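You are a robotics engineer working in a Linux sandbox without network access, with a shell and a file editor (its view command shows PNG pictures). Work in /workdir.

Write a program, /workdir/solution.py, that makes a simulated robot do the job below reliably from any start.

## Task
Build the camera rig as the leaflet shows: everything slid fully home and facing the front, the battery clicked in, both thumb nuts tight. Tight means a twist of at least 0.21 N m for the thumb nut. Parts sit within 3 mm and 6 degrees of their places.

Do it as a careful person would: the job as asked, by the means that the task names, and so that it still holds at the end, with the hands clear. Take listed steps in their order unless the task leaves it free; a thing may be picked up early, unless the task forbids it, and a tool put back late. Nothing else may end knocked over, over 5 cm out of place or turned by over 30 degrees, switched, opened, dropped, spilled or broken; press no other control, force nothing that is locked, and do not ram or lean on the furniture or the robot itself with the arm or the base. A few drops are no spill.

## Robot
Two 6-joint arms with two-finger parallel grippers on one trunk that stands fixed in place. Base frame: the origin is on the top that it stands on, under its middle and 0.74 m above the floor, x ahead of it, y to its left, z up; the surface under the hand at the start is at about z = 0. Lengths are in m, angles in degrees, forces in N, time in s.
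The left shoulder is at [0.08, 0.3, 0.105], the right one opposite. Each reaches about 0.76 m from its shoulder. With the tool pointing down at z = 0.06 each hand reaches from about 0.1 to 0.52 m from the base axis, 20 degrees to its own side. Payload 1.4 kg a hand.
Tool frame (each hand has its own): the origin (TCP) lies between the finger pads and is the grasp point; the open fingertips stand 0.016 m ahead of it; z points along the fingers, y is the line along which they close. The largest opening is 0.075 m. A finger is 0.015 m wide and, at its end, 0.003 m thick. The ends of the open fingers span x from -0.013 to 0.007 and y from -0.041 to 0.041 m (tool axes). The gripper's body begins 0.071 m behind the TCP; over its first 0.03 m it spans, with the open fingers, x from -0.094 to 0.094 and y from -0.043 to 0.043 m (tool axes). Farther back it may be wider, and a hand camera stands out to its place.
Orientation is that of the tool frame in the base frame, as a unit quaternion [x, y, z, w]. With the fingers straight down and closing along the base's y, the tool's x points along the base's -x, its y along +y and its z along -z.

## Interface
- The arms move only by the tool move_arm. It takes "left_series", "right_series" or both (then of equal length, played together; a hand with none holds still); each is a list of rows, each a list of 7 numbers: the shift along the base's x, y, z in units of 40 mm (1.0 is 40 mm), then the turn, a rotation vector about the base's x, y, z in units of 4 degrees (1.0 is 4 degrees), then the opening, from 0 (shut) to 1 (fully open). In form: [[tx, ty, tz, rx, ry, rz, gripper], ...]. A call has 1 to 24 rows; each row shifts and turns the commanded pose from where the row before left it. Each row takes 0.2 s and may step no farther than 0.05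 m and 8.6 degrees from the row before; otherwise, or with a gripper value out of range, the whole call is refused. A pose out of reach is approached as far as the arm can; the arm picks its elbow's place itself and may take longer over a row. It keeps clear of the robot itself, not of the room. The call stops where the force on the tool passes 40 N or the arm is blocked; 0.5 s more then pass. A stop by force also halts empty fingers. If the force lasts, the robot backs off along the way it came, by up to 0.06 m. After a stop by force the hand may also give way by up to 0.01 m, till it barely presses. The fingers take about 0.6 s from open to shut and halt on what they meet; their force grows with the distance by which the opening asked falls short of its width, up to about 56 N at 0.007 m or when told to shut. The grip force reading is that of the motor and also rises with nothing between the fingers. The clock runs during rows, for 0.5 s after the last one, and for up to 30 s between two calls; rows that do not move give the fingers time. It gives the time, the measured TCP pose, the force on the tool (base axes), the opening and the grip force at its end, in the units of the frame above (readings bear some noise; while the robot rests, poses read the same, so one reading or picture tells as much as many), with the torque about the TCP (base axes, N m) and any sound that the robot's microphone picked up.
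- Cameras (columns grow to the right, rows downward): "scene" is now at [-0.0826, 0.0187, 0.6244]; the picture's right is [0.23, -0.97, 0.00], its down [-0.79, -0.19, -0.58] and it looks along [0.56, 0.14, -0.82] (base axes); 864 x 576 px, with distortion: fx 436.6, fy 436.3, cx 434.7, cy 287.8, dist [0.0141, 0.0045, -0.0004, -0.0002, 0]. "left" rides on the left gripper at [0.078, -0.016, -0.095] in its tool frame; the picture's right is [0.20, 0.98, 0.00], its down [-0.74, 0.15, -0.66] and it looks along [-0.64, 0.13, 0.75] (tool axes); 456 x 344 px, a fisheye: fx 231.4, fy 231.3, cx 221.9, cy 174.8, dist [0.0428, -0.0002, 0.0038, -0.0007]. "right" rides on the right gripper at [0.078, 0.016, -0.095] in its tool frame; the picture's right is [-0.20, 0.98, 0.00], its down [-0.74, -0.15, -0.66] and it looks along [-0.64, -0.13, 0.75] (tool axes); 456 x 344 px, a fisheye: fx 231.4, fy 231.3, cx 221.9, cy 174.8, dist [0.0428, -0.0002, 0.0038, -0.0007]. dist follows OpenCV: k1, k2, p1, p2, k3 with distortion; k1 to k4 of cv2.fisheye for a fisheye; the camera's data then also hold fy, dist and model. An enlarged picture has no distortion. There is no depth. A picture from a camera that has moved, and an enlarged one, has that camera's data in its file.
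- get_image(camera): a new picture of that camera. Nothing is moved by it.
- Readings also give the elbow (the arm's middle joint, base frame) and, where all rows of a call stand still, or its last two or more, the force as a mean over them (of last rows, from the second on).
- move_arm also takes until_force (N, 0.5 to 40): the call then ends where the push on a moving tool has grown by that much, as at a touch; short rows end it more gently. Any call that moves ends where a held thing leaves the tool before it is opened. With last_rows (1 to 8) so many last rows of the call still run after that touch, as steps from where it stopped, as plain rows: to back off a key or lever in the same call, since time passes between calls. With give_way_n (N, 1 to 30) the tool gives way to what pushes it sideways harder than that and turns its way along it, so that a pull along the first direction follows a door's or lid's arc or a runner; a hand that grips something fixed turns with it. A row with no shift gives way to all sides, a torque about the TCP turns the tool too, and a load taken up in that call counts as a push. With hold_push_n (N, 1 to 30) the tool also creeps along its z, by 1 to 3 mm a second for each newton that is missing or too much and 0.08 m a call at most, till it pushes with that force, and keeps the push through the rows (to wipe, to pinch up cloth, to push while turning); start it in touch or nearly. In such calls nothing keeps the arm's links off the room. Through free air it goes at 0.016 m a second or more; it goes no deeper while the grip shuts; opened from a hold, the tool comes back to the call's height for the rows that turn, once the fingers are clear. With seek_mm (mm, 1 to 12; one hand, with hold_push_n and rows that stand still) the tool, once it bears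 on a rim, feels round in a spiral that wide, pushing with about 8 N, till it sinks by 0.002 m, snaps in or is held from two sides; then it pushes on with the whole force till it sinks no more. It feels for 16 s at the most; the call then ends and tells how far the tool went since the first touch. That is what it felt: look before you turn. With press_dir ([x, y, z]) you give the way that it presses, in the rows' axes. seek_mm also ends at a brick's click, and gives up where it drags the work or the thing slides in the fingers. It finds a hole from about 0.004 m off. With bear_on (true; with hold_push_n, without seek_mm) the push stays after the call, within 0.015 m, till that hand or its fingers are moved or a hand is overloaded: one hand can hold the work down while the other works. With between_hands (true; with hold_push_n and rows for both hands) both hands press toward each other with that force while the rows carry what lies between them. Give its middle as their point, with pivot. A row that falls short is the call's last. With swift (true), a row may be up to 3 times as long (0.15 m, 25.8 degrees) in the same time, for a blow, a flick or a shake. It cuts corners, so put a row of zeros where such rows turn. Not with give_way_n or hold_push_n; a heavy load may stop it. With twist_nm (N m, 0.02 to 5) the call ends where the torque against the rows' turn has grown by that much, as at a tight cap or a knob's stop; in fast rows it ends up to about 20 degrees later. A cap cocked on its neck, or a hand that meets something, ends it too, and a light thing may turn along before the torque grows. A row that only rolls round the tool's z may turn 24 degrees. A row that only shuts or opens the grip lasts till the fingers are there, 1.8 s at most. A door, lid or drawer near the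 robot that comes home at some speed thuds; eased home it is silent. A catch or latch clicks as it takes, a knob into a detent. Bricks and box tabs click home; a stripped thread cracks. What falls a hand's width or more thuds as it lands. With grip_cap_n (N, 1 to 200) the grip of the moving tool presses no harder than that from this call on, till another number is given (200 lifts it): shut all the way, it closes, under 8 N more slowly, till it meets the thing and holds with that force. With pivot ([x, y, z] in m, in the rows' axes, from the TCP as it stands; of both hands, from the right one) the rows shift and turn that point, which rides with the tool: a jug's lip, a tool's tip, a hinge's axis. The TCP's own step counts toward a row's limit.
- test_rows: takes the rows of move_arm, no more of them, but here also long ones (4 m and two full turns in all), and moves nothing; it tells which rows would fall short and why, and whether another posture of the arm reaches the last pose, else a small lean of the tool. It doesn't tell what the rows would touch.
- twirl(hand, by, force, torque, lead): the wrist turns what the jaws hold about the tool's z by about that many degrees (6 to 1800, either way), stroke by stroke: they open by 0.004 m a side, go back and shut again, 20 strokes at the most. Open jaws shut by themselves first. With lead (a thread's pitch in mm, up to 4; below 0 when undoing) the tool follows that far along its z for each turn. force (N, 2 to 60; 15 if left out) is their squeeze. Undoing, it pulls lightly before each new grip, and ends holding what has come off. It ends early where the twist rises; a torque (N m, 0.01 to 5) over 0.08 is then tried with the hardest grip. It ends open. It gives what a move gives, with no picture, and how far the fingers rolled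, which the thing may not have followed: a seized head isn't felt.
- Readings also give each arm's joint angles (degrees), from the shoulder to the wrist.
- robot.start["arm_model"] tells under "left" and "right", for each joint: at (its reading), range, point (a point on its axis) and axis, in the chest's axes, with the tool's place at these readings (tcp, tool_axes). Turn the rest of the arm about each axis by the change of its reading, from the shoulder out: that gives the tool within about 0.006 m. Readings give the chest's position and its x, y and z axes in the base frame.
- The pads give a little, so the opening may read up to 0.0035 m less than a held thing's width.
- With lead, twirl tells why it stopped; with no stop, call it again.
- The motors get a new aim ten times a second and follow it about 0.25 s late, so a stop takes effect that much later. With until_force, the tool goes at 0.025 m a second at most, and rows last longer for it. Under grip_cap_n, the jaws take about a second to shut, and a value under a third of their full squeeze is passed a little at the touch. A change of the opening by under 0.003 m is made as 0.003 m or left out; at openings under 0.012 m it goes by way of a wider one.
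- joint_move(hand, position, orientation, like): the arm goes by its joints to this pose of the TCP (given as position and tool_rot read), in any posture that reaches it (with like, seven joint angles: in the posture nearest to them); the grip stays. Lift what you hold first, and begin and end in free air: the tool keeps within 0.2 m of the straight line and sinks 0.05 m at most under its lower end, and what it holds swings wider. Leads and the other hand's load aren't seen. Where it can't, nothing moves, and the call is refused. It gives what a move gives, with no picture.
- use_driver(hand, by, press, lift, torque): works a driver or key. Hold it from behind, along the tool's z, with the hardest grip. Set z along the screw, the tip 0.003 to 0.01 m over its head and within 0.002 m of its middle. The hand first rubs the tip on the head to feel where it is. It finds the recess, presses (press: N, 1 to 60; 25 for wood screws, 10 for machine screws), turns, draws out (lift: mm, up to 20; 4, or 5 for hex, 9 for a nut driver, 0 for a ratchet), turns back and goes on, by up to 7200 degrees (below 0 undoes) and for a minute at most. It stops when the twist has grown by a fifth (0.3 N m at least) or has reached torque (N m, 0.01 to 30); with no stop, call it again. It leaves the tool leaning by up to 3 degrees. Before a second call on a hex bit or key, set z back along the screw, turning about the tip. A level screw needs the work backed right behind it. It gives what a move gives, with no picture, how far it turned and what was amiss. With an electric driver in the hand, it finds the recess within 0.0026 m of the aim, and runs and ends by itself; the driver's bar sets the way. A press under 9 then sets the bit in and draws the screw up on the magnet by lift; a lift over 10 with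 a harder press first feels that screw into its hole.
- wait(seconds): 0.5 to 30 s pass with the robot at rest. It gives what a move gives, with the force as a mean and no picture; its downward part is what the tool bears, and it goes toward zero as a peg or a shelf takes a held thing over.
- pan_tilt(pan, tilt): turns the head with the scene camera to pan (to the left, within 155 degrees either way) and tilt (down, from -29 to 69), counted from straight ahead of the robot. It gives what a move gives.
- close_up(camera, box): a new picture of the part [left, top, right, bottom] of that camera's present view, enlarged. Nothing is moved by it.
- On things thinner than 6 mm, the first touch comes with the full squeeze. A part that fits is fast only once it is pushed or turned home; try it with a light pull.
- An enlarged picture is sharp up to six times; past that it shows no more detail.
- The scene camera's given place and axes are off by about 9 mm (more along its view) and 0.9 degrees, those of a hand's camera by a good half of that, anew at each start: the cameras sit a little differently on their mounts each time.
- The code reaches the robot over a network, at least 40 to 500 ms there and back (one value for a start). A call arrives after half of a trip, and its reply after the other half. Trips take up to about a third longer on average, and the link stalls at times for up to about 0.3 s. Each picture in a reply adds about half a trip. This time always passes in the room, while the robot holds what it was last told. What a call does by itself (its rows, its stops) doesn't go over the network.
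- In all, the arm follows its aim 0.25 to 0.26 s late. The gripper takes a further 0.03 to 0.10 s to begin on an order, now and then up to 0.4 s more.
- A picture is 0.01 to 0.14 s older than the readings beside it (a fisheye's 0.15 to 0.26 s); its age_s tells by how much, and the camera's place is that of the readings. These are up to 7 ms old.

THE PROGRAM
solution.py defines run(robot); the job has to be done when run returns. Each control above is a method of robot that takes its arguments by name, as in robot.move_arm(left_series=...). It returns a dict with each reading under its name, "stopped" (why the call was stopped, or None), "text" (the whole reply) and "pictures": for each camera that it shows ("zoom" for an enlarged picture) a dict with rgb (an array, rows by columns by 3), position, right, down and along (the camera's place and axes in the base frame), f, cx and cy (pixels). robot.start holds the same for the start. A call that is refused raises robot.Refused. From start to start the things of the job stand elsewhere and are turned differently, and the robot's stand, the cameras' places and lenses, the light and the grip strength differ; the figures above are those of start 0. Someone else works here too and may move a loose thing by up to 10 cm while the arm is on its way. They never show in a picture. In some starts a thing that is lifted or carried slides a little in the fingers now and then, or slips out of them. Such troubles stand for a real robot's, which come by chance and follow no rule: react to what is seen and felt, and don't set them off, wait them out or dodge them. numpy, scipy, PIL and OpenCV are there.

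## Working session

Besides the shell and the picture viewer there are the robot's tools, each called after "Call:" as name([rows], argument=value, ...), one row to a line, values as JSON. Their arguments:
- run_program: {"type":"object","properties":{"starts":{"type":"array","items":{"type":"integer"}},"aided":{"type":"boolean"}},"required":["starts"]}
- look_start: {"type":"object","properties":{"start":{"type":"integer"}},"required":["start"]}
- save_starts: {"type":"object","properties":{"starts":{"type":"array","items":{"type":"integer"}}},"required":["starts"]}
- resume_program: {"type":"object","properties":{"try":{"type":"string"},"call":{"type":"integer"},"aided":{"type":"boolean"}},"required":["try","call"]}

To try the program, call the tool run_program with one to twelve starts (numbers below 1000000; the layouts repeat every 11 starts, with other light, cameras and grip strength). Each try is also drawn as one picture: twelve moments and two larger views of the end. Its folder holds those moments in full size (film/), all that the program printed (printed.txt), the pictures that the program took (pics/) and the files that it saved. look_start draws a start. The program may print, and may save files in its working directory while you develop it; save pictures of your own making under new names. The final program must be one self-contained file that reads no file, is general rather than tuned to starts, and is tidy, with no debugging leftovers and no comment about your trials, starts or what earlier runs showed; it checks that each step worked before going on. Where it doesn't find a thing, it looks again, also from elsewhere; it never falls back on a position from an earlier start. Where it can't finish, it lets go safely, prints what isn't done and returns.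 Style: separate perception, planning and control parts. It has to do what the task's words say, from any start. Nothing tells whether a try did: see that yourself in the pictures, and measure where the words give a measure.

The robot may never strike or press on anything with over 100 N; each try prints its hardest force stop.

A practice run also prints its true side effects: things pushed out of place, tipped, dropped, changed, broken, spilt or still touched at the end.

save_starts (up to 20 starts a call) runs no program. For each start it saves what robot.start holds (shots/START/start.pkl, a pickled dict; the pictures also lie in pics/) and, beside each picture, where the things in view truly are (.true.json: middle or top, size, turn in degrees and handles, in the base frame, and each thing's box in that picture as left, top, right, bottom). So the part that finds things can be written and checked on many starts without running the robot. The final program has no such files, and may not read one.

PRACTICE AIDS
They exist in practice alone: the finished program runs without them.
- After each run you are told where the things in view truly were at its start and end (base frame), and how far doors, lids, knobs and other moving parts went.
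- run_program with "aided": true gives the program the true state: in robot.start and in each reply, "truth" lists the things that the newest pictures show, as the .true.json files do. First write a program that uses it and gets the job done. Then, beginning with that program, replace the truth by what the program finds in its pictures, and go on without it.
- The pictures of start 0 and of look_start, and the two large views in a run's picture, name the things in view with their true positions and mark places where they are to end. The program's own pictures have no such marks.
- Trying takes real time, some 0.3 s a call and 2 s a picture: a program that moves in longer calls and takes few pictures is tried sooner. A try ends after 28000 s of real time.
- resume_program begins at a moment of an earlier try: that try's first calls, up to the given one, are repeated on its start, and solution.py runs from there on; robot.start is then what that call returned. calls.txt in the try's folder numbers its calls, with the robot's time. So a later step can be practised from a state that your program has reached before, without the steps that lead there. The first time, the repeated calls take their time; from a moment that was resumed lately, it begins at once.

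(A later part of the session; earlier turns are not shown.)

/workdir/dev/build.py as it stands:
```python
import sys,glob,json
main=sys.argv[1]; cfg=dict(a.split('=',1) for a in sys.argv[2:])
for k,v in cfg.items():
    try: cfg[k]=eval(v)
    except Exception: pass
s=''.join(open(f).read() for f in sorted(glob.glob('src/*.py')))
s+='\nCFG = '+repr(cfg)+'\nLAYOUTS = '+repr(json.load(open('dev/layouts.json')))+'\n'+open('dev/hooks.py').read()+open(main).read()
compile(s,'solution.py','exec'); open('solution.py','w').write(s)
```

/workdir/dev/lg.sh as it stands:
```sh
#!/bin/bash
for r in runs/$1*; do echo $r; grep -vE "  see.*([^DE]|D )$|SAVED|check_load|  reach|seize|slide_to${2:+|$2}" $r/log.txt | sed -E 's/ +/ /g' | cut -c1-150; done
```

```bash
cd /workdir && python3 dev/build.py dev/m11.py state=078_start135/state_hood.pkl until="right grip" setbacks=3 && cat src/j_skills.py
```

```text
# =====================================================================================
# Control: taking, passing and putting down
# =====================================================================================

class Handler:
    """Takes things, passes them from hand to hand and puts them down."""

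    cradle_depth = 1.9 * MM

    def __init__(self, world, drivers, scout):
        self.world, self.drivers, self.scout = world, drivers, scout

    def opening_for(self, body, hold):
        """The widest useful opening that the things round a grasp allow."""
        world, arm = self.world, hold.arm
        q = arm.posture_for(body.pose() @ hold.tool())[0][None]
        openings = [min(hold.grasp.width() + room * MM, WIDEST) for room in (24, 18, 12)]
        gaps = [Space(arm, world.obstacles(arm, [body]), world.wall, opening).clearance(q, 6 * MM)[0] for opening in openings]
        return next(opening for opening, gap in zip(openings, gaps) if gap > gaps[-1] - MM)

    def reach(self, body, hold, opening, tolerance=1.5 * MM):
        """Brings the open fingers round a thing, steering by the hand's camera."""
        arm, driver = hold.arm, self.drivers[hold.arm]

        def aim(back):
            return body.pose() @ hold.tool() @ shift(z=-back)

        def miss():
            return pose_gap(arm.tool.pose(), aim(0))[0]

        driver.opening = opening
        driver.travel(driver.first_free([aim(back) for back in (0.05, 0.04, 0.03)]))
        for back in (0.02, 0.0):
            body.loosen(spread_of([0.5, 0.5, 0.1], [0.1, 0.1, 0.5]), body.level_axes())
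            if not self.world.look_at(arm.camera, body).good:
                self.world.lose(body)
                raise Trouble(f"the {body.kind} is not where it was")
            driver.glide(aim(back), 6 * MM)
        for _ in range(2):
            if miss() > tolerance:
                driver.glide(aim(0))
        if tolerance + MM < miss() < 0.012:
            driver.home_in(*driver.posture(np.array([aim(0), aim(-MM)])), miss, tolerance, 4)
        if miss() > (3 if hold.grasp.pinch.weak else 7) * MM:
            raise Trouble(f"the fingers do not get to the {body.kind}")

    def seize(self, body, hold, gently=False):
        """Shuts the fingers on a thing, or just so far that they cradle it."""
        if gently:
            self.drivers[hold.arm].close_to(hold.grasp.width() - self.cradle_depth)
        else:
            self.drivers[hold.arm].shut(HANDLINGS[body.kind].squeeze)
        if not hold.grasp.fills(hold.arm.width):
            raise Trouble(f"the fingers have missed the {body.kind}")

    def change_cradle(self, deeper):
        self.cradle_depth = float(np.clip(self.cradle_depth + deeper, 1.3 * MM, 2.6 * MM))

    def is_held(self, arm):
        """Whether the load is still in the fingers; those that only cradle it are shut to feel that."""
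        if self.drivers[arm].opening > 0:
            with contextlib.suppress(Trouble):
                self.drivers[arm].shut(HANDLINGS[arm.load.kind].squeeze)
        return arm.load.grasp.fills(arm.width)

    def take(self, body, hold):
        """The thing now rides in the fingers, which have centred it."""
        arm, grasp = hold.arm, hold.grasp
        body.relabel(hold.symmetry)
        body.attach(arm.tool)
        arm.load, body.grasp, body.pressed_to = body, grasp, arm.width
        body.loosen(spread_of([0.7, 3, 0.7], np.array([3, 2, 3]) * (1 + 3 * grasp.skewed)), grasp.pads())
        body.expect(arm.tool, inv(grasp.tool), spread_of([50, 0.3, 50], np.array([1, 50, 1]) * (1 + 20 * grasp.skewed)), grasp.pads())

    def check_load(self, arm):
        if not self.world.look_at_load(arm):
            raise Trouble(f"the {arm.load.kind} is not to be seen in the fingers")

    def has_room(self, arm, poses):
        """Whether a hand can bring its load to some poses, as that lies in the fingers now."""
        q, room = arm.posture_for(arm.tool_for(np.array(poses)))
        space = Space(arm, self.world.obstacles(arm), self.world.wall, arm.width)
        return room.min() > -DEG and space.clearance(q).min() > -4 * MM

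    def check_room(self, arm, poses):
        if not self.has_room(arm, poses):
            raise Trouble(f"the {arm.load.kind} has moved too far in the fingers")

    def pick(self, body, hold, gently):
        """Lifts a thing off the table, and tells whether it has come along; a cradle that was too loose is tightened."""
        arm, driver = hold.arm, self.drivers.use(hold.arm)
        self.reach(body, hold, self.opening_for(body, hold))
        lying, level, lift = body.pose(), body.centre()[2], lift_of(arm, body.kind, body.pose())
        if hold.grasp.pinch.down is not None:
            driver.glide(shift(z=-2 * MM) @ arm.tool.pose(), MM, free=False)
            driver.press([arm.q], -1.0 * Z, FINGERTIP)
        self.seize(body, hold, gently)
        self.take(body, hold)
        driver.withdraw(lift)
        if gently and not (self.world.look_at(arm.camera, body).good and body.centre()[2] > level + lift[2] / 2):
            self.change_cradle(0.3 * MM)
            driver.withdraw(-0.7 * lift)
            self.open_hand(arm, None, 0.02)
            body.place(None, lying, spread_of(2, 2))
            self.back_off(arm)
            return False
        self.check_load(arm)
        return True

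    def open_hand(self, arm, parent, room=12 * MM):
        """Opens the fingers; the load stays on a parent from now on."""
        body, opening = arm.load, arm.load.grasp.width() + room
        body.attach(parent)
        arm.load = body.grasp = None
        self.drivers[arm].open(opening)

    def back_off(self, arm):
        self.drivers[arm].withdraw(-0.035 * arm.tool.pose()[:3, 2])

    def put(self, arm, goal, height=0.0):
        """Stands the load on the table, or lets it go so high above that."""
        driver, body = self.drivers[arm], arm.load
        low = shift(z=height) @ goal
        above = pose(lift_of(arm, body.kind, low)) @ low
        self.check_room(arm, [above, low])
        driver.travel(driver.posture(arm.tool_for(above)))
        if not height:
            self.check_load(arm)
            self.world.look_at(self.world.scene, body)
            self.check_room(arm, [above, low])
        if pose_gap(body.pose(), above)[1] > 10 * DEG:
            driver.travel(driver.posture(arm.tool_for(above)))
        driver.glide(arm.tool_for(shift(z=5 * MM) @ low))
        driver.glide(arm.tool_for(shift(z=-2 * MM) @ low), 2.5 * MM, free=False)
        driver.press([arm.q], -1.5 * Z, apply(body.local, body.model.centre))
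        driver.relax()
        self.open_hand(arm, None)
        body.loosen(spread_of([2, 2, 2 + height / MM], 3), body.level_axes())
        body.expect(None, goal, spread_of([50, 50, 0.2], [0.2, 0.2, 50]), body.level_axes())
        self.back_off(arm)
        if not self.world.look_at(arm.camera, body).good:
            body.astray = body.tumbled = True
            raise Trouble(f"the {body.kind} does not stand as it was put down")

    def set_down(self, arm):
        """Puts the load on a free spot, or the filter back in its holder; what cannot be stood up is laid down."""
        self.drivers.use(arm)
        heights = (0.0, 6 * MM, 15 * MM) if self.world.look_at_load(arm) else (15 * MM,)
        for height, any_way in itertools.product(heights, (False, True)):
            goal = plan_set_down(self.world, arm, any_way, height)
            if goal is not None:
                return self.put(arm, goal, height)
        raise Trouble(f"there is no place to put the {arm.load.kind} down")

    def give_up_lost(self, arm):
        """Opens fingers that have lost their load, which may lie in any way below them."""
        body = arm.load
        self.open_hand(arm, None)
        body.local = shift(z=-apply(body.pose(), body.model.corners)[:, 2].min()) @ body.local
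        body.astray, body.tumbled, body.joint = True, True, None

    def get_clear(self, arm):
        """Opens an empty hand and draws it back from whatever it is close to."""
        driver = self.drivers[arm]
        if driver.opening == 0:
            driver.relax()
            driver.open(arm.width + 0.016)
        if driver.space().clearance(arm.q[None])[0] < 0.015:
            self.back_off(arm)

    def hand_over(self, giver, goal, taker):
        body, driver = giver.load, self.drivers[giver]
        driver.travel(driver.posture(giver.tool_for(goal)))
        self.check_load(giver)
        self.world.look_at(self.world.scene, body)
        if pose_gap(inv(body.local), body.grasp.tool)[1] > 12 * DEG:
            raise Trouble(f"the {body.kind} has moved too far in the fingers")
        self.reach(body, taker, min(taker.grasp.width() + PASSING_ROOM, WIDEST), MM)
        self.seize(body, taker, taker.grasp.pinch.soft)
        self.open_hand(giver, None, PASSING_ROOM)
        self.take(body, taker)
        self.back_off(giver)
        driver.park()
        self.check_load(taker.arm)

    def fetch(self, body, joint, host):
        """Gets a thing into a hand that can fit it; its axes are then those that it will have in its seat."""
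        for _ in range(10):
            if body.astray:
                raise Trouble(f"the {body.kind} is not where it was")
            leg = plan_leg(self.world, body, joint, host)
            if leg is None:
                body.found_from = self.world.scene.pose()[:3, 3]
                raise Trouble(f"no grasp takes the {body.kind} to its seat")
            if not self.scout.overlook(leg.body, leg.pick):
                self.scout.find_missing(4)
                continue
            if not self.pick(leg.body, leg.pick, leg.pick.grasp.pinch.soft and leg.seat_symmetry is not None):
                continue
            if leg.taker is not None:
                self.hand_over(leg.pick.arm, leg.goal, leg.taker)
            elif leg.goal is not None:
                self.put(leg.pick.arm, leg.goal)
            if leg.seat_symmetry is not None:
                body.relabel(inv(leg.seat_symmetry))
                return (leg.taker or leg.pick).arm
        raise Trouble(f"the {body.kind} does not come into a fitting grasp")


# =====================================================================================
# Control: fitting a thing to its host
# =====================================================================================

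class Fitting:
    """One step of the leaflet: a thing is brought to its host and slid straight home."""

    DITHERS = [(0, 0), (0, 0), *[(radius * math.cos(2.4 * i), radius * math.sin(2.4 * i))
                                 for i, radius in enumerate(np.linspace(0.7, 2.0, 12) * MM)]]
    HOVER, AIM, TOUCH, DRAG = 2.5 * MM, 0.45 * MM, 6 * MM, 0.5

    def __init__(self, handler, joint, body, host):
        self.handler, self.world, self.joint, self.body, self.host = handler, handler.world, joint, body, host
        self.tips, self.travel, self.stop = np.array(joint.tips) * MM, joint.travel * MM, joint.last_stretch * MM
        self.onward = -Z if joint.shoe else joint.way
        self.arm = self.driver = None

    def misfit(self):
        """How far the thing is short of its seat, how far beside its way, and by how much it is turned."""
        handling, centre, T = HANDLINGS[self.body.kind], self.body.model.centre, self.body.pose_in(self.host)
        error = inv(self.joint.at(0)) @ T @ self.joint.symmetry_toward(T)
        offset, turned = apply(error, centre) - centre, rotvec(error[:3, :3])
        return (-offset @ self.joint.way, np.linalg.norm(np.cross(offset, self.joint.way)),
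                np.linalg.norm(turned - handling.round * (turned @ handling.round)))

    def short(self):
        return self.misfit()[0]

    def engaged(self):
        short, beside, turned = self.misfit()
        return -8 * MM < short < self.travel - 3 * MM and beside < (4.5 if self.joint.shoe else 7) * MM and turned < 12 * DEG

    def seated(self, tolerance):
        short, beside, turned = self.misfit()
        return -4 * MM < short < tolerance and beside < 3 * MM and turned < 6 * DEG

    def aim(self, T):
        """The tool's pose that gives the thing a pose on its host."""
        return self.arm.tool_for(self.host.pose() @ T)

    def work_with(self, arm):
        self.arm, self.driver = arm, self.handler.drivers.use(arm)

    def study(self, radius):
        """Looks at the thing's tips and at its host, with the hand's camera and from the head."""
        bodies = self.world.family(self.host) + [self.body]
        for tip in self.tips if np.ptp(self.tips) > 0.1 else [self.tips.mean(0)]:
            for camera in (self.arm.camera, self.world.scene):
                self.world.look(camera, bodies, apply(self.body.pose(), tip), radius)

    def sight(self, cameras):
        """Looks how the thing sits on its host, and tells whether it has been seen there."""
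        body = self.body
        body.loosen(spread_of(0.8 + 1.5 * np.abs(self.joint.way), 1.5), pose(body.model.centre))
        return any([self.world.look(camera, self.world.family(body), body.centre(), body.model.radius + 0.03)[body].good
                    for camera in cameras])

    def inspect(self, arm):
        if not self.sight([arm.camera, self.world.scene]):
            self.body.astray = self.body.tumbled = True
            raise Trouble(f"the {self.joint.name} is not to be seen in its place")

    def has_shifted(self):
        """Whether a thing that had been fitted has left its seat; in doubt, a hand takes a closer look."""
        if not (self.sight([self.world.scene]) and self.seated(2 * MM)):
            self.look_closer()
        return not self.seated(2 * MM)

    def look_closer(self):
        arm = self.handler.scout.look_at(self.body, self.world.arms, 0.25, 0.04, [self.world.scene.pose()[:3, 3]])
        if arm is not None:
            self.inspect(arm)

    def way_in(self):
        return self.host.pose() @ np.array([self.joint.entry(6 * MM), self.joint.at(self.stop)])

    def approach(self):
        """Brings the thing before its host; anew if it has swung round in the fingers on the way."""
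        for _ in range(2):
            local = self.body.local
            self.handler.check_room(self.arm, self.way_in())
            self.driver.travel(self.driver.first_free([self.aim(self.joint.entry(gap)) for gap in (0.022, 0.016, 0.01)]))
            self.handler.check_load(self.arm)
            if pose_gap(local, self.body.local)[1] < 8 * DEG:
                break
        self.world.look(self.arm.camera, self.world.family(self.host) + [self.body])
        self.study(0.06)
        self.handler.check_room(self.arm, self.way_in())
        self.driver.glide(self.aim(self.joint.entry(self.HOVER + 3.5 * MM)), 5 * MM)
        self.study(0.04)

    def push(self, postures, force, down=1.0):
        """Moves on while pushing along the way; a foot is held down in its shoe, and a host is held home in its own."""
        effort = force * self.joint.way - self.joint.shoe * down * Z
< truncated lines 306-316 >
...l.pose() @ middle @ turn(axis, side * angle) @ inv(middle)
                 for axis in self.body.local[:3, :3].T for side in (1, 1, -1, -1, 0)]
        self.push(self.driver.postures_near(tools), force, down)

    def hover_for(self, dither):
        return pose(dither[0] * X + dither[1] * np.cross(self.onward, X) * (not self.joint.shoe)) @ self.joint.entry(self.HOVER)

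    def misses(self, hover):
        return apply(self.body.pose_in(self.host), self.tips) - apply(hover, self.tips)

    def off_line(self, hover):
        return np.linalg.norm(np.cross(self.misses(hover), self.onward), axis=1).max()

    def line_up(self, hover):
        """Brings the tips just before the host, and tells how the posture changes with each metre onward."""
        goal, inside = self.driver.posture(np.array([self.aim(hover), self.aim(pose(8 * MM * self.onward) @ hover)]))
        self.driver.home_in(goal, inside, lambda: self.off_line(hover), self.AIM)
        return (inside - goal) / (8 * MM)

    def move_in(self, hover, rate):
        """Moves the tips on into the host, or down before a shoe."""
        depth = self.HOVER + self.TOUCH - self.misses(hover).mean(0) @ self.onward
        self.driver.carry_on(np.outer(np.linspace(0, depth, max(6, int(depth / (1.7 * MM))))[1:], rate))

    def touch_mouth(self, dither):
        hover = self.hover_for(dither)
        self.move_in(hover, self.line_up(hover))

    def is_in(self, depth, look):
        """Whether the thing has gone in so far; a look may show that it is in farther than reckoned."""
        if self.short() > self.travel - depth and look:
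            self.study(0.04)
            depth += MM
        return self.short() < self.travel - depth

    def goes_in(self, attempt):
        return self.is_in(3 * MM, attempt % 3 == 0)

    def enter(self):
        for attempt, dither in enumerate(self.DITHERS):
            self.touch_mouth(dither)
            if self.goes_in(attempt):
                return
            self.draw_out(self.HOVER + 2.5 * MM)
            if attempt % 3 == 1:
                self.handler.check_load(self.arm)
                self.study(0.04)
        raise Trouble(f"the {self.joint.name} does not go in")

    def draw_out(self, gap):
        """Takes the thing back the way that it came."""
        for T in [self.joint.at(self.travel)] * self.joint.shoe + [self.joint.entry(gap)]:
            self.driver.glide(self.aim(T), 4 * MM, free=False)

    def advance(self):
        """Slides the thing on till it is home; where it sticks, it is rocked and pushed harder."""
        forces = list(self.joint.forces)
        while forces and self.short() > self.stop + MM:
            before = self.short()
            step = min(before - self.stop + 2 * MM, 0.025 if self.joint.way[2] else 0.012)
            self.slide_to(before - step)
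            if before - self.short() < 0.35 * step and self.short() > self.stop + MM:
                self.wiggle(forces.pop(0))
        self.push([self.arm.q] * 2, self.joint.forces[0])
        self.driver.relax()

    def drive_home(self):
        body = self.body
        for _ in range(3):
            self.advance()
            body.loosen(0.2 * np.sqrt(np.diag(body.play())))
            self.world.look(self.arm.camera, self.world.family(self.host) + [body], body.centre(), body.model.radius + 0.02)
            if self.short() < self.stop + 2 * MM:
                break
        if self.short() > self.stop + 5 * MM:
            raise Trouble(f"the {self.joint.name} sticks on its way")
        self.release()

    def release(self):
        self.handler.open_hand(self.arm, self.host)
        self.body.joint = self.joint
        self.handler.back_off(self.arm)
        self.inspect(self.arm)

    def regrasp(self):
        hold = plan_regrasp(self.world, self.body, self.joint, self.host)
        if hold is None:
            raise Trouble(f"no grasp reaches the {self.joint.name} where it sits")
        self.body.relabel(self.joint.symmetry_toward(self.body.pose_in(self.host)))
        self.work_with(hold.arm)
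        self.handler.reach(self.body, hold, self.handler.opening_for(self.body, hold))
        self.handler.seize(self.body, hold)
        self.handler.take(self.body, hold)
        self.body.relabel(inv(hold.symmetry))

    def mend(self):
        """Takes hold of a thing that is on its host, and drives it home."""
        self.regrasp()
        self.drive_home()

    def finish(self, tolerance):
        """Does what is to do once the thing has been slid on, and tells within what it should then be of its seat."""
        if self.seated(tolerance):
            return tolerance
        self.mend()
        return 3 * MM

    def break_off(self):
        """Leaves the thing on its host if it is well in, or else takes it back out."""
        short, beside, _ = self.misfit()
        held = self.handler.is_held(self.arm)
        if held:
            self.driver.relax()
        if self.engaged() and (short < 0.6 * self.travel or not held):
            self.release()
        elif short < self.travel + 0.01 and beside < 0.015 and held:
            self.draw_out(0.015)

    def may_keep_hold(self):
        """Whether the next attempt goes on with the same grasp. The filter would not stand if it were put down."""
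        patience = 4 if self.body.kind == "filter" else 2
        return self.body.setbacks % patience > 0 and self.handler.has_room(self.arm, self.way_in())

    def run(self, tolerance):
        """Does what is still to do of the step."""
        holder = next((arm for arm in self.world.arms if arm.load is self.body), None)
        if holder is not None or not self.engaged():
            self.work_with(holder or self.handler.fetch(self.body, self.joint, self.host))
            self.approach()
            self.enter()
            self.drive_home()
        if not (self.engaged() and self.seated(self.finish(tolerance))):
            self.look_closer()
            raise Trouble(f"the {self.joint.name} does not sit as it should")
        self.body.expect(self.host, self.joint.at(0) @ inv(self.joint.symmetry_toward(self.body.pose_in(self.host))),
                         spread_of(0.7, 1.5 + 90 * np.abs(HANDLINGS[self.body.kind].round)), pose(self.body.model.centre))


class Shoeing(Fitting):
    """A foot is set down before its shoe and slid in."""

    DITHERS, AIM, TOUCH = Fitting.DITHERS[:7], MM, 2 * MM

    def goes_in(self, attempt):
        down = min(1.5 + attempt, 6)
        self.slide_to(self.travel - 0.011, down)
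        if self.short() > self.travel - 7 * MM:
            self.wiggle(self.joint.forces[0], down)
        return self.is_in(6 * MM, attempt % 3 == 0)


class Latching(Fitting):
    """The thing slides in as far as its latch and is then pressed home."""

    FORCES = (32, 38, 44, 52)

    def click(self):
        """Presses the thing into its latch with the shut fingers."""
        def top():
            return apply(self.body.pose(), self.body.model.high * Z)

        def aim(height):
            return pose(top() + height * Z, rotation) @ pose(-FINGERTIP)

        plan = plan_press(self.world, self.body, top(), self.host.pose()[:3, :3] @ Y)
        if plan is None:
            raise Trouble(f"no finger reaches the {self.joint.name}")
        arm, rotation, way = plan
        self.work_with(arm)
        driver = self.driver
        driver.travel(driver.first_free([aim(0.02), aim(0.012)]))
        self.world.look(arm.camera, self.world.family(self.body), self.body.centre(), 0.05)
        if self.short() < 1.5 * MM:
            return
        driver.shut(20)
        driver.heard = ""
        for force in self.FORCES:
            driver.glide(aim(4 * MM), 5 * MM, force == self.FORCES[0])
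            driver.glide(aim(-MM), 2 * MM, free=False)
            driver.bear_down(force * way, FINGERTIP)
            if "snap" in driver.heard or "click" in driver.heard:
                break
        driver.withdraw(0.03 * Z)
        driver.open(WIDEST)
        self.body.nudge(np.concatenate([-self.short() * Z / 2, np.zeros(3)]))
        self.body.loosen(spread_of([0, 0, 5], 0))
        self.inspect(arm)

    def finish(self, tolerance):
        if self.short() > self.stop + 4 * MM:
            self.mend()
        if self.short() > tolerance:
            self.click()
        return tolerance


class Screwing(Fitting):
    """A nut is set on its rod and turned down."""

    PITCH, TIGHT = 1.25 * MM, 0.25

    def twist(self, axis):
        """The torque about an upright axis that the tool reads."""
        return (self.driver.moment + np.cross(self.arm.tool.pose()[:3, 3] - axis[:3, 3], self.driver.force))[2]

    def tighten(self):
        """Turns the nut down stroke by stroke, till two strokes running meet the torque."""
        def axis():
            return self.host.pose() @ self.joint.at(max(0.0, self.short()))

        def arc():
            return self.driver.posture(np.array([axis() @ turn(Z, angle) @ grasp.tool for angle in angles]))

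        def stroke(down):
            postures = arc()
            self.driver.press([*postures[1:], postures[-1]], -down * Z, grasp.pinch.contact())
            return self.twist(axis())

        body, plan = self.body, plan_stroke(self.world, self.body, axis())
        if plan is None:
            raise Trouble(f"no hand can turn the {self.joint.name}")
        arm, grasp, angles = plan
        self.work_with(arm)
        middle = len(angles) // 2
        hold = Hold(arm, grasp, inv(body.pose()) @ axis() @ turn(Z, angles[middle]))
        self.handler.reach(body, hold, STROKE_OPENING)
        self.driver.follow(arc()[middle::-1])
        idle, sinking, met = stroke(0.0), self.PITCH * np.ptp(angles) / (2 * math.pi), 0
        for count in range(int(2 * self.stop / sinking) + 4):
            self.driver.follow(arc()[-2::-1])
            if count % 3 == 0:
                body.loosen(spread_of([0.2, 0.2, 0.6], 0.3))
                self.world.look(arm.camera, [self.host, self.world.the("bar"), body], body.centre(), 0.04)
            self.handler.seize(body, hold)
            met = met + 1 if stroke(1.0) - idle > self.TIGHT else 0
            self.driver.relax()
            self.driver.open(STROKE_OPENING)
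            body.nudge(np.concatenate([-np.clip(self.short(), 0, sinking) * Z, np.zeros(3)]))
            if met == 2:
                break
        self.driver.follow(arc()[:middle - 1:-1], free=False)
        self.handler.back_off(arm)
        self.inspect(arm)
        if met < 2:
            raise Trouble(f"the {self.joint.name} does not get tight")

    def finish(self, tolerance):
        if self.short() > self.stop + 4 * MM:
            self.mend()
        self.tighten()
        return 3 * MM


class Sleeving(Fitting):
    """Foam is slipped over its host. A firm grip flattens its mouth, so it is only cradled till the host is inside."""

    HOVER, TOUCH, DRAG = 3.5 * MM, 12 * MM, 2.0

    def may_keep_hold(self):
        return False

    def enter(self):
        hover = self.hover_for(self.DITHERS[self.body.setbacks % 7])
        for _ in range(4):
            rate = self.line_up(hover)
            self.study(0.04)
            if self.off_line(hover) < 0.7 * MM:
                break
        try:
            self.move_in(hover, rate)
        except Trouble:
            if self.short() > self.travel + 2 * MM:
                raise
            self.push(self.driver.line(self.aim(self.joint.at(self.travel - self.TOUCH)), 2 * MM), 0.5)
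        self.driver.shut(HANDLINGS[self.body.kind].squeeze)
        self.driver.relax()
        stays_round = self.arm.width > self.body.grasp.width() - 3.5 * MM
        if not (stays_round and self.sight([self.arm.camera, self.world.scene]) and self.short() < self.travel - 3 * MM):
            self.draw_out(0.015)
            self.handler.change_cradle(-0.2 * MM)
            raise Trouble(f"the {self.joint.name} does not go on")

    def sight(self, cameras):
        """Tries the foam at places all along its host, since its outline tells little of how far on it is."""
        def put(short):
            body.place(self.host, self.joint.at(short), spread_of(0.8 + 2.2 * np.abs(self.joint.way), 2))

        def evidence(short):
            put(short)
            return sum(Sighting(world, view, camera, body, body.pieces()).evidence for camera, view in views)

        world, body, parent, local = self.world, self.body, self.body.parent, self.body.local
        middle = apply(self.host.pose() @ self.joint.at(self.travel / 3), body.model.centre)
        views = [(camera, world.picture(camera, middle, body.model.radius + 0.035)) for camera in cameras]
        for (camera, view), host in itertools.product(views, world.family(self.host)):
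            world.observe(view, camera, host)
        put(max(np.arange(0, self.travel, 6 * MM), key=evidence))
        if not any([world.observe(view, camera, body).good for camera, view in views]):
            body.place(parent, local, spread_of(3, 3))
            return False
        body.attach(parent)
        return True

    def askew(self):
        """How far the foam lies beside its place on the rig, as its host has play in its shoe."""
        centre = self.body.model.centre
        return np.linalg.norm(np.cross(apply(inv(self.square_seat()) @ self.body.pose(), centre) - centre, self.joint.way))

    def square_seat(self):
        return self.host.parent.pose() @ self.host.joint.at(0) @ self.joint.at(0)

    def seated(self, tolerance):
        return super().seated(tolerance) and self.askew() < tolerance + 0.5 * MM

    def advance(self):
        """Slides the foam on till the hand is at its place or is held up."""
        for _ in range(6):
            before = self.short()
            self.slide_to(max(before - 7 * MM, -MM))
            if self.short() < 0 or before - self.short() < 2 * MM:
                break
        self.driver.relax()

    def drive_home(self):
        self.world.look(self.arm.camera, self.world.family(self.host), self.host.centre(), 0.06)
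        for _ in range(2):
            self.advance()
            if self.sight([self.arm.camera, self.world.scene]) and self.short() < 0.6 * self.travel:
                return self.release()
            self.wiggle(self.joint.forces[0])
        raise Trouble(f"the {self.joint.name} sticks on its way")

    def mend(self):
        """Takes a firm hold, which the host inside now allows, slides the foam home and turns both to the front."""
        self.regrasp()
        self.advance()
        seat = self.square_seat()
        goal, onward = self.driver.posture(self.arm.tool_for(np.array([seat @ pose(k * MM * self.joint.way) for k in (0, 1)])))
        self.driver.home_in(goal, onward, self.askew, 0.8 * MM, 3)
        self.driver.carry_on(np.outer([1, 2, 3], onward - goal))
        self.driver.relax()
        self.release()


FITTINGS = dict(camera=Shoeing, light=Shoeing, microphone=Shoeing, battery=Latching, nut=Screwing, windshield=Sleeving)
```

Call:
resume_program(try="078_start135", call=242, aided=true)

```text
start 135: the program ran to its end; ended at 794 s after 174 calls; force stops 0; side effects: none; picture: runs/081_start135/film.png
truly, at the start (base frame, m): rig stand middle [0.455, 0.049, 0.082], turned -136.0 degrees; compact camera middle [0.61, 0.232, 0.035], turned -101.0 degrees; lens hood middle [0.729, 0.278, 0.025], turned -5.0 degrees; wooden grip middle [0.819, 0.283, 0.048], turned 62.0 degrees; wooden grip middle [0.272, -0.206, 0.048], turned 15.0 degrees; top bar middle [0.356, 0.287, 0.009], turned 74.0 degrees; camera light middle [0.177, -0.149, 0.03], turned 114.0 degrees; colour filter middle [0.231, -0.03, 0.034], turned -109.0 degrees; shotgun microphone middle [0.232, 0.108, 0.024], turned 37.0 degrees; foam windshield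 middle [0.135, -0.009, 0.015], turned 165.0 degrees; camera battery middle [0.483, 0.233, 0.022], turned -111.0 degrees; thumb nut middle [0.429, 0.18, 0.008], turned -147.0 degrees; thumb nut middle [0.296, 0.044, 0.008], turned 104.0 degrees; filter holder middle [0.231, -0.03, 0.011], turned -109.0 degrees; rig leaflet middle [0.611, -0.116, 0.273], turned -135.0 degrees
truly, at the end (base frame, m): rig stand middle [0.455, 0.049, 0.082], turned -136.0 degrees; compact camera middle [0.447, 0.058, 0.075], turned -137.0 degrees; lens hood middle [0.422, 0.084, 0.079], turned -137.0 degrees; wooden grip middle [0.535, 0.117, 0.088], turned 76.0 degrees; wooden grip middle [0.383, -0.028, 0.088], turned -79.0 degrees; top bar middle [0.356, 0.287, 0.009], turned 74.0 degrees; camera light middle [0.177, -0.149, 0.03], turned 114.0 degrees; colour filter middle [0.231, -0.03, 0.034], turned -109.0 degrees; shotgun microphone middle [0.232, 0.108, 0.024], turned 37.0 degrees; foam windshield middle [0.135, -0.009, 0.015], turned 165.0 degrees; camera battery middle [0.438, 0.026, 0.104], turned -137.0 degrees; thumb nut middle [0.429, 0.18, 0.008], turned -147.0 degrees; thumb nut middle [0.296, 0.044, 0.008], turned 104.0 degrees; filter holder middle [0.231, -0.03, 0.011], turned -109.0 degrees; rig leaflet middle [0.611, -0.116, 0.273], turned -135.0 degrees
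Setback: no grasp takes the grip to its seat.
```

```bash
cd /workdir && dev/lg.sh 081 && cat src/k_job.py
```

```text
runs/081_start135
242 ===== left grip cpu 0 16:14:40
242 plan_leg NONE
242 TROUBLE no grasp takes the grip to its seat
242 ===== left grip cpu 1 16:14:41
245 go_to_lookout 39 left [0.72 0.34 0.27]
247 see l grip 0.97 350mm [-13.1 2.3 -0.0 -0.0 0.4 0.2] WIDE
247 bear_out grip ok
247 plan_leg grip l(0, 0, 92)S84deg cost 15.0 put [0.62 0.25]
249 overlook True
259 home_in 1.68
261 SNAP before Pinch(centre=(0, 0, 92), axis=array([1., 0., 0.]), width=29, cost=2.1, over=5, soft=False, down=None, weak=True) [0.819, 0.283, 0.048]
264 SNAP after [0.82, 0.278, 0.049] [822.21 282.48 47.65] tool [811.83 283.25 97.46] q [-0.3757943424442602, 75.90667174812359, 29.893964163733322, -8
277 plan_leg grip l(0, 0, 48)50deg cost 1.2 seat
280 overlook True
288 SNAP before Pinch(centre=(0, 0, 48), axis=array([1., 0., 0.]), width=29, cost=0, over=9, soft=False, down=None, weak=False) [0.622, 0.252, 0.048] 
291 SNAP after [0.623, 0.252, 0.048] [623.92 251.63 47.49] tool [620.31 255.93 52.37] q [3.19732577987465, 44.57723152659113, 69.79885011622272, 28.80
303 approach [[-0.7, 0.1, 130.4]] doubt [0.4 0.5 0.4 0.5 0.3 1.0]
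309 home_in 0.36
312 goes_in 0 False [[-0.3, 0.0, 124.4]] [-3. 2. 3.] w 28.9
318 home_in 0.31
319 goes_in 1 False [[0.1, -0.5, 124.2]] [-3. 2. 3.] w 28.9
321 see l grip 0.91 253mm [0.0 -1.4 0.8 -2.4 -0.1 0.0] WIDE
329 home_in 0.16
330 goes_in 2 False [[0.4, 0.1, 125.0]] [-3. 3. 4.] w 28.9
334 home_in 0.45
337 goes_in 3 False [[-3.7, 3.0, 125.6]] [-3. 3. 3.] w 28.9
346 home_in 0.33
347 goes_in 4 False [[-0.8, 3.1, 125.1]] [-3. 2. 4.] w 28.9
351 see l grip 0.89 253mm [0.1 -1.9 0.8 -3.0 -0.2 0.0] WIDE
351 see s grip 1.12 104mm [0.3 2.1 0.4 3.8 -0.0 0.0] WIDE
358 home_in 0.30
359 goes_in 5 True [[0.6, -1.3, 115.7]] [-2. 3. 1.] w 28.9
366 advance short 1.4 beside 0.9 turn 0.2
371 sight left grip True short 0.6 beside 0.2 turn 0.5
371 ===== right grip cpu 13 16:17:36
371 plan_leg grip r(0, 0, 65)40deg cost 1.0 seat
377 overlook True
384 SNAP before Pinch(centre=(0, 0, 65), axis=array([1., 0., 0.]), width=29, cost=0.1, over=9, soft=False, down=None, weak=False) [0.272, -0.206, 0.04
387 SNAP after [0.272, -0.206, 0.048] [ 270.78 -207.87 47.51] tool [ 270.83 -214.07 69.07] q [4.288483728351275, -12.189922099767507, 130.470043636626
400 approach [[1.0, 0.6, 128.2]] doubt [0.5 0.7 0.8 0.6 0.5 1.0]
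403 home_in 0.26
404 goes_in 0 True [[-0.0, 0.2, 118.0]] [-4. -0. 1.] w 28.4
411 advance short -0.4 beside 0.8 turn 0.2
416 sight right grip True short 0.3 beside 2.7 turn 0.5
416 FINISHED ['camera', 'battery', 'hood', 'left grip', 'right grip'] cpu 18 16:18:53


# =====================================================================================
# The job
# =====================================================================================

class Job:
    """Goes through the leaflet's steps; a step that fails is cleared up and tried anew."""

    ATTEMPTS = 8
    UNLOCKED = ("camera", "hood", "light", "microphone", "filter", "windshield")

    def __init__(self, robot):
        self.world = World(robot)
        self.drivers = Drivers(self.world)
        self.scout = Scout(self.world, self.drivers)
        self.handler = Handler(self.world, self.drivers, self.scout)
        self.fitting, self.done = None, []

    def persist(self, action, attempts):
        """Tells whether an action worked in one of so many attempts."""
        for _ in range(attempts):
            try:
                action()
                return True
            except (Trouble, self.world.robot.Refused, ValueError) as trouble:
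                print(f"Setback: {trouble}.")
                self.world.setbacks += 1
        return False

    def part_for(self, joint):
        """The thing that is in a joint already, or else the nearest one that is free."""
        seat = apply(self.world.the(joint.host).pose(), np.array(joint.seat) * MM)
        parts = [body for body in self.world.bodies
                 if body.kind == joint.kind and (body.joint is None or body.joint.name == joint.name)]
        return min(parts, key=lambda body: (body.joint is None, body.grasp is None, body.astray,
                                            np.linalg.norm(body.centre() - seat)))

    def fitting_for(self, joint):
        return FITTINGS.get(joint.kind, Fitting)(self.handler, joint, self.part_for(joint), self.world.the(joint.host))

    def clear_up(self, keep):
        """Frees the hands after a setback; a part that was on its way to its seat may be kept in hand."""
        fitting, self.fitting = self.fitting, None
        if fitting is not None:
            fitting.body.setbacks += 1
            if fitting.arm is not None and fitting.arm.load is fitting.body:
                fitting.break_off()
        for arm in self.world.arms:
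            if arm.load is not None and not self.handler.is_held(arm):
                self.handler.give_up_lost(arm)
            if arm.load is None:
                self.handler.get_clear(arm)
        for arm in self.world.arms:
            if arm.load is not None and not (keep and fitting is not None and fitting.arm is arm
                                             and self.world.look_at_load(arm) and fitting.may_keep_hold()):
                self.handler.set_down(arm)

    def is_busy(self):
        return self.fitting is not None or any(arm.load is not None for arm in self.world.arms)

    def fit(self, joint, tolerance):
        if self.is_busy():
            self.clear_up(keep=True)
        if not self.is_busy():
            self.scout.find_missing(12 if self.part_for(joint).astray or self.world.the(joint.host).astray else 3)
        fitting = self.fitting_for(joint)
        for body in (fitting.body, fitting.host):
            if body.astray:
                raise Trouble(f"the {body.kind} is not to be found")
        self.fitting = fitting
        fitting.run(tolerance)
        self.fitting = None

    def refit(self, joint):
        if self.is_busy() or self.part_for(joint).astray or self.fitting_for(joint).has_shifted():
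            self.fit(joint, 2 * MM)

    def review(self, joints):
        """Looks once more at those of some finished steps that nothing locks, and mends what has come undone."""
        for joint in joints:
            if joint.kind in self.UNLOCKED and not self.persist(lambda: self.refit(joint), 3):
                self.done.remove(joint.name)
                self.persist(self.withdraw, 3)

    def build(self):
        for joint in JOINTS:
            if joint.name not in self.done:
                if not self.persist(lambda: self.fit(joint, 1.5 * MM), self.ATTEMPTS):
                    return
                self.done.append(joint.name)
                self.review([under for under in self.finished()
                             if under.kind == joint.host and not self.fitting_for(under).seated(2 * MM)])
        self.persist(self.withdraw, 3)
        self.review(self.finished())

    def finished(self):
        return [joint for joint in JOINTS if joint.name in self.done]

    def withdraw(self):
        self.clear_up(keep=False)
        for driver in self.drivers.values():
            driver.park()

    def run(self):
        if self.persist(self.scout.start, 2):
            self.build()
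        self.persist(self.withdraw, 3)
        undone = [joint.name for joint in JOINTS if joint.name not in self.done]
        print("Not done: " + ", ".join(undone) + "." if undone else "The rig is built.")


def run(robot):
    Job(robot).run()
```

```bash
cd /workdir && python3 dev/build.py dev/m10.py state=078_start133/state_microphone.pkl setbacks=6 && grep SAVED runs/078_start133/log.txt runs/078_start139/log.txt | tail -30
```

```text
runs/078_start133/log.txt:196 SAVED camera
runs/078_start133/log.txt:263 SAVED click263
runs/078_start133/log.txt:278 SAVED battery
runs/078_start133/log.txt:312 SAVED hood
runs/078_start133/log.txt:377 SAVED left grip
runs/078_start133/log.txt:427 SAVED right grip
runs/078_start133/log.txt:504 SAVED top bar
runs/078_start133/log.txt:535 SAVED tighten535
runs/078_start133/log.txt:681 SAVED left nut
runs/078_start133/log.txt:718 SAVED tighten718
runs/078_start133/log.txt:892 SAVED right nut
runs/078_start133/log.txt:970 SAVED light
runs/078_start133/log.txt:1032 SAVED microphone
runs/078_start139/log.txt:60 SAVED start
runs/078_start139/log.txt:122 SAVED camera
runs/078_start139/log.txt:157 SAVED click157
runs/078_start139/log.txt:175 SAVED click175
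runs/078_start139/log.txt:200 SAVED battery
runs/078_start139/log.txt:303 SAVED hood
runs/078_start139/log.txt:346 SAVED left grip
runs/078_start139/log.txt:386 SAVED right grip
runs/078_start139/log.txt:472 SAVED top bar
runs/078_start139/log.txt:506 SAVED tighten506
runs/078_start139/log.txt:506 SAVED tighten506
runs/078_start139/log.txt:506 SAVED tighten506
runs/078_start139/log.txt:506 SAVED tighten506
runs/078_start139/log.txt:506 SAVED tighten506
runs/078_start139/log.txt:506 SAVED tighten506
runs/078_start139/log.txt:506 SAVED tighten506
runs/078_start139/log.txt:506 SAVED tighten506
```

Call:
resume_program(try="078_start133", call=1032, aided=true)

```text
start 133: the program ran to its end; ended at 2319 s after 124 calls; force stops 1, the hardest at 40 N; side effects: none; picture: runs/082_start133/film.png
truly, at the start (base frame, m): rig stand middle [0.434, 0.107, 0.082], turned -89.0 degrees; compact camera middle [0.443, 0.304, 0.035], turned -90.0 degrees; lens hood middle [0.281, 0.376, 0.025], turned -179.0 degrees; wooden grip middle [0.364, 0.281, 0.048], turned 25.0 degrees; wooden grip middle [0.341, -0.148, 0.048], turned 138.0 degrees; top bar middle [0.178, 0.175, 0.009], turned 81.0 degrees; camera light middle [0.272, 0.057, 0.03], turned 13.0 degrees; colour filter middle [0.482, -0.116, 0.034], turned -58.0 degrees; shotgun microphone middle [0.647, -0.177, 0.024], turned 125.0 degrees; foam windshield middle [0.257, -0.21, 0.015], turned -166.0 degrees; camera battery middle [0.283, 0.26, 0.008], turned -106.0 degrees; thumb nut middle [0.309, 0.121, 0.008], turned 74.0 degrees; thumb nut middle [0.281, -0.037, 0.008], turned -3.0 degrees; filter holder middle [0.482, -0.116, 0.011], turned -58.0 degrees; rig leaflet middle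 [0.664, 0.1, 0.273], turned -90.0 degrees
truly, at the end (base frame, m): rig stand middle [0.434, 0.107, 0.082], turned -89.0 degrees; compact camera middle [0.422, 0.106, 0.075], turned -90.0 degrees; lens hood middle [0.386, 0.106, 0.079], turned -90.0 degrees; wooden grip middle [0.438, 0.212, 0.087], turned 89.0 degrees; wooden grip middle [0.44, 0.002, 0.087], turned -150.0 degrees; top bar middle [0.427, 0.108, 0.144], turned -89.0 degrees; camera light middle [0.436, 0.152, 0.177], turned -89.0 degrees; colour filter middle [0.43, 0.151, 0.195], turned -89.0 degrees; shotgun microphone middle [0.433, 0.062, 0.171], turned -89.0 degrees; foam windshield middle [0.405, 0.062, 0.18], turned -89.0 degrees; camera battery middle [0.439, 0.078, 0.104], turned 90.0 degrees; thumb nut middle [0.438, 0.212, 0.154], turned 107.0 degrees; thumb nut middle [0.44, 0.002, 0.154], turned -90.0 degrees
The rig is built.
```

```bash
cd /workdir && dev/lg.sh 082; python3 dev/build.py dev/m10.py "state=078_start139/state_top_bar.pkl" setbacks=10; ls runs/078_start139/*.pkl
```

```text
runs/082_start133
1032 ===== filter cpu 2 16:52:08
1032 plan_leg filter r(0, 0, 54)70deg cost 6.1 seat
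1037 overlook True
1049 see r filter 1.34 192mm [0.2 3.2 0.0 0.3 -0.1 -0.0] WIDE
1054 approach [[-1.5, 0.0, 39.1], [-1.5, 0.2, 39.3]] doubt [0.4 0.7 0.3 1.0 0.4 0.8]
1056 home_in 0.38
1057 goes_in 0 True [[0.9, 0.7, 31.4], [0.9, 0.6, 31.3]] [-5. 3. 3.] w 25.2
1061 advance short -0.5 beside 1.8 turn 0.8
1066 sight filter True short -0.6 beside 1.5 turn 0.6
1066 ===== windshield cpu 6 16:52:56
1066 plan_leg windshield r(0, -2, 15.5)35deg cost 1.6 seat
1069 overlook True
1078 close_to 29.1 -> 29.2
1086 see r windshield 1.07 160mm [-2.4 0.3 -0.7 -0.0 0.0 0.6] WIDE
1089 study [[-2.0, -62.4, -2.5]] [0. 0. 0.]
1092 study [[-0.3, -48.7, -0.4]] [0. 0. 0.]
1092 approach [[-0.3, -48.7, -0.4]] doubt [0.5 0.3 0.4 0.4 1.1 0.5]
1096 home_in 0.53
1098 study [[-1.0, -43.3, -1.0]] [0. 0. 0.]
1106 home_in 0.76
1108 study [[0.1, -43.0, 0.3]] [0. 0. 0.]
1109 move_in [[-0.4, -28.6, 0.1]] [ 2. -2. -0.] w 29.4
1113 see r microphone 0.98 262mm [-1.2 0.2 -0.2 0.3 -0.1 2.2] WIDE
1113 sight windshield True short 27.7 beside 0.7 turn 1.0 askew 0.8
1120 sight windshield True short -0.0 beside 0.8 turn 0.8 askew 1.5
1124 see s windshield 1.11 207mm [-0.6 -1.8 1.1 2.2 -0.1 -0.9] WIDE
1124 sight windshield True short 2.3 beside 0.7 turn 2.1 askew 0.9
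1135 regrasp short 1.2 beside 0.6 turn 0.8 w 31.6
1140 home_in 0.77
1146 sight windshield True short 0.3 beside 0.5 turn 0.7 askew 0.8
1151 sight camera True short -0.4 beside 0.6 turn 0.7
1152 sight hood True short -0.1 beside 1.5 turn 0.4
1153 sight light True short 1.1 beside 0.8 turn 1.3
1154 sight microphone True short 1.4 beside 0.3 turn 1.1
1155 sight filter True short -0.3 beside 0.4 turn 0.9
1156 sight windshield True short 1.6 beside 1.0 turn 1.6 askew 1.4
1156 FINISHED ['camera', 'battery', 'hood', 'left grip', 'right grip', 'top bar', 'left nut', 'right nut', 'light', 'microphone', 'filter', 'windshiel
runs/078_start139/follow.pkl
runs/078_start139/state_battery.pkl
runs/078_start139/state_camera.pkl
runs/078_start139/state_click157.pkl
runs/078_start139/state_click175.pkl
runs/078_start139/state_hood.pkl
runs/078_start139/state_left_grip.pkl
runs/078_start139/state_right_grip.pkl
runs/078_start139/state_start.pkl
runs/078_start139/state_tighten506.pkl
runs/078_start139/state_top_bar.pkl
```

Call:
resume_program(try="078_start139", call=472, aided=true)

```text
start 139: the program ran to its end; ended at 2213 s after 595 calls; force stops 1, the hardest at 40 N; side effects: none; picture: runs/083_start139/film.png
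truly, at the start (base frame, m): rig stand middle [0.537, 0.11, 0.082], turned -142.0 degrees; compact camera middle [0.647, 0.291, 0.035], turned -131.0 degrees; lens hood middle [0.745, 0.374, 0.025], turned 4.0 degrees; wooden grip middle [0.626, 0.391, 0.048], turned -84.0 degrees; wooden grip middle [0.371, -0.278, 0.048], turned 128.0 degrees; top bar middle [0.341, 0.271, 0.009], turned 31.0 degrees; camera light middle [0.129, -0.133, 0.03], turned 24.0 degrees; colour filter middle [0.369, -0.058, 0.034], turned -116.0 degrees; shotgun microphone middle [0.271, -0.132, 0.024], turned -129.0 degrees; foam windshield middle [0.21, 0.102, 0.015], turned -19.0 degrees; camera battery middle [0.558, 0.358, 0.008], turned -6.0 degrees; thumb nut middle [0.459, 0.246, 0.008], turned -62.0 degrees; thumb nut middle [0.389, 0.138, 0.008], turned 114.0 degrees; filter holder middle [0.369, -0.058, 0.011], turned -116.0 degrees; rig leaflet middle [0.681, -0.045, 0.273], turned -135.0 degrees
truly, at the end (base frame, m): rig stand middle [0.537, 0.111, 0.082], turned -142.0 degrees; compact camera middle [0.53, 0.121, 0.075], turned -142.0 degrees; lens hood middle [0.508, 0.149, 0.079], turned -142.0 degrees; wooden grip middle [0.623, 0.172, 0.087], turned 175.0 degrees; wooden grip middle [0.457, 0.042, 0.087], turned -118.0 degrees; top bar middle [0.533, 0.115, 0.144], turned -142.0 degrees; camera light middle [0.574, 0.136, 0.177], turned -141.0 degrees; colour filter middle [0.569, 0.141, 0.195], turned -141.0 degrees; shotgun microphone middle [0.501, 0.083, 0.171], turned -142.0 degrees; foam windshield middle [0.483, 0.105, 0.18], turned -142.0 degrees; camera battery middle [0.518, 0.09, 0.104], turned 38.0 degrees; thumb nut middle [0.622, 0.172, 0.154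], turned -26.0 degrees; thumb nut middle [0.458, 0.042, 0.154], turned 141.0 degrees
The rig is built.
```

```bash
cd /workdir && dev/lg.sh 083 | grep -vE "goes_in|home_in|overlook|study" | tail -50; rm -rf src_ctx14; cp -r src src_ctx14; python3 dev/build.py dev/m10.py setbacks=25 draw=0; grep -n "draw" dev/hooks.py | head; df -h /workdir | tail -1
```

```text
792 twist 0.04 h 4.4 w 26.0
798 twist 0.08 h 3.9 w 26.0
803 twist 0.09 h 3.5 w 26.0
808 twist 0.16 h 3.1 w 26.0
814 twist 0.11 h 2.4 w 26.0
819 twist 0.13 h 2.0 w 26.0
824 twist 0.07 h 1.5 w 26.0
830 twist 0.11 h 1.0 w 26.0
835 twist 0.15 h 0.5 w 26.0
840 twist 0.11 h 0.1 w 26.0
846 twist 0.53 h -0.2 w 26.5
851 twist 0.48 h -0.2 w 25.8
857 sight right nut True short 0.6 beside 0.5 turn 2.1
857 ===== light cpu 18 17:23:10
857 plan_leg light r(0, 0, 30)0deg cost 2.9 put [0.27 0. ]
881 plan_leg light l(0, 0, 30)50deg cost 0.9 seat
906 approach [[0.1, -22.5, 1.7]] doubt [0.3 0.3 0.3 0.3 0.2 0.3]
914 advance short -0.4 beside 0.4 turn 0.8
919 sight light True short 0.6 beside 0.5 turn 1.7
919 ===== microphone cpu 25 17:25:28
919 plan_leg microphone l(0, 6.4, 34)50deg cost 0.9 seat
936 see s microphone 1.06 258mm [0.1 -1.5 0.5 -0.8 -0.2 1.0] WIDE
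939 approach [[0.1, -24.5, 5.7]] doubt [0.3 0.4 0.3 0.3 0.3 0.3]
946 advance short 1.0 beside 0.1 turn 0.9
951 sight microphone True short 0.7 beside 0.5 turn 2.0
951 ===== filter cpu 30 17:26:20
951 plan_leg filter l(0, 0, 54)70deg cost 3.6 seat
954 see l stand 0.72 487mm [-0.6 2.3 -1.0 0.0 -0.3 -0.8] WIDE
971 approach [[-0.0, -0.6, 44.2], [-0.0, -0.5, 44.3]] doubt [0.3 0.4 0.3 0.4 0.3 0.4]
977 advance short -0.9 beside 1.3 turn 0.1
982 sight filter True short -1.3 beside 1.1 turn 1.6
982 ===== windshield cpu 33 17:27:13
982 plan_leg windshield l(0, -2, 15.5)30deg cost 2.1 seat
992 close_to 29.1 -> 28.9
997 see l windshield 0.92 182mm [0.3 -0.6 -3.1 -1.7 0.0 0.2] WIDE
1004 see l microphone 0.79 237mm [-3.2 3.9 0.3 0.7 -2.3 -1.6] WIDE
1006 see s stand 0.99 67mm [-0.3 -1.2 0.0 -0.0 0.0 0.6] WIDE
1009 approach [[-1.7, -46.4, -0.3]] doubt [0.8 0.3 0.4 0.4 1.5 0.6]
1032 see l microphone 1.00 166mm [-0.1 -0.8 -0.1 -1.0 0.6 1.9] WIDE
1042 move_in [[-0.7, -27.4, 0.2]] [-0. -3. 0.] w 28.7
1046 sight windshield True short 26.9 beside 0.5 turn 1.2 askew 1.2
1053 sight windshield True short 0.1 beside 0.8 turn 0.5 askew 1.1
1057 sight windshield True short 0.6 beside 1.4 turn 0.9 askew 1.3
1062 sight camera True short -0.2 beside 1.1 turn 0.4
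1063 sight hood True short 0.2 beside 0.8 turn 0.4
1064 sight light True short 0.2 beside 0.7 turn 0.9
1065 sight microphone True short 1.0 beside 0.3 turn 2.0
1066 sight filter True short -0.7 beside 0.8 turn 1.4
1067 sight windshield True short 0.3 beside 1.7 turn 0.8 askew 1.8
1067 FINISHED ['camera', 'battery', 'hood', 'left grip', 'right grip', 'top bar', 'left nut', 'right nut', 'light', 'microphone', 'filter', 'windshiel
98:    if s.length > 0 and CFG.get('draw', 1):
102:    if s.length > 0 and CFG.get('draw', 1):
137:    if CFG.get('draw', 1) and r:
/dev/vda        252G  7.3G   74G   9% /
```

```bash
cd /workdir && python3 dev/build.py dev/m10.py setbacks=25
```

```text
(no output)
```

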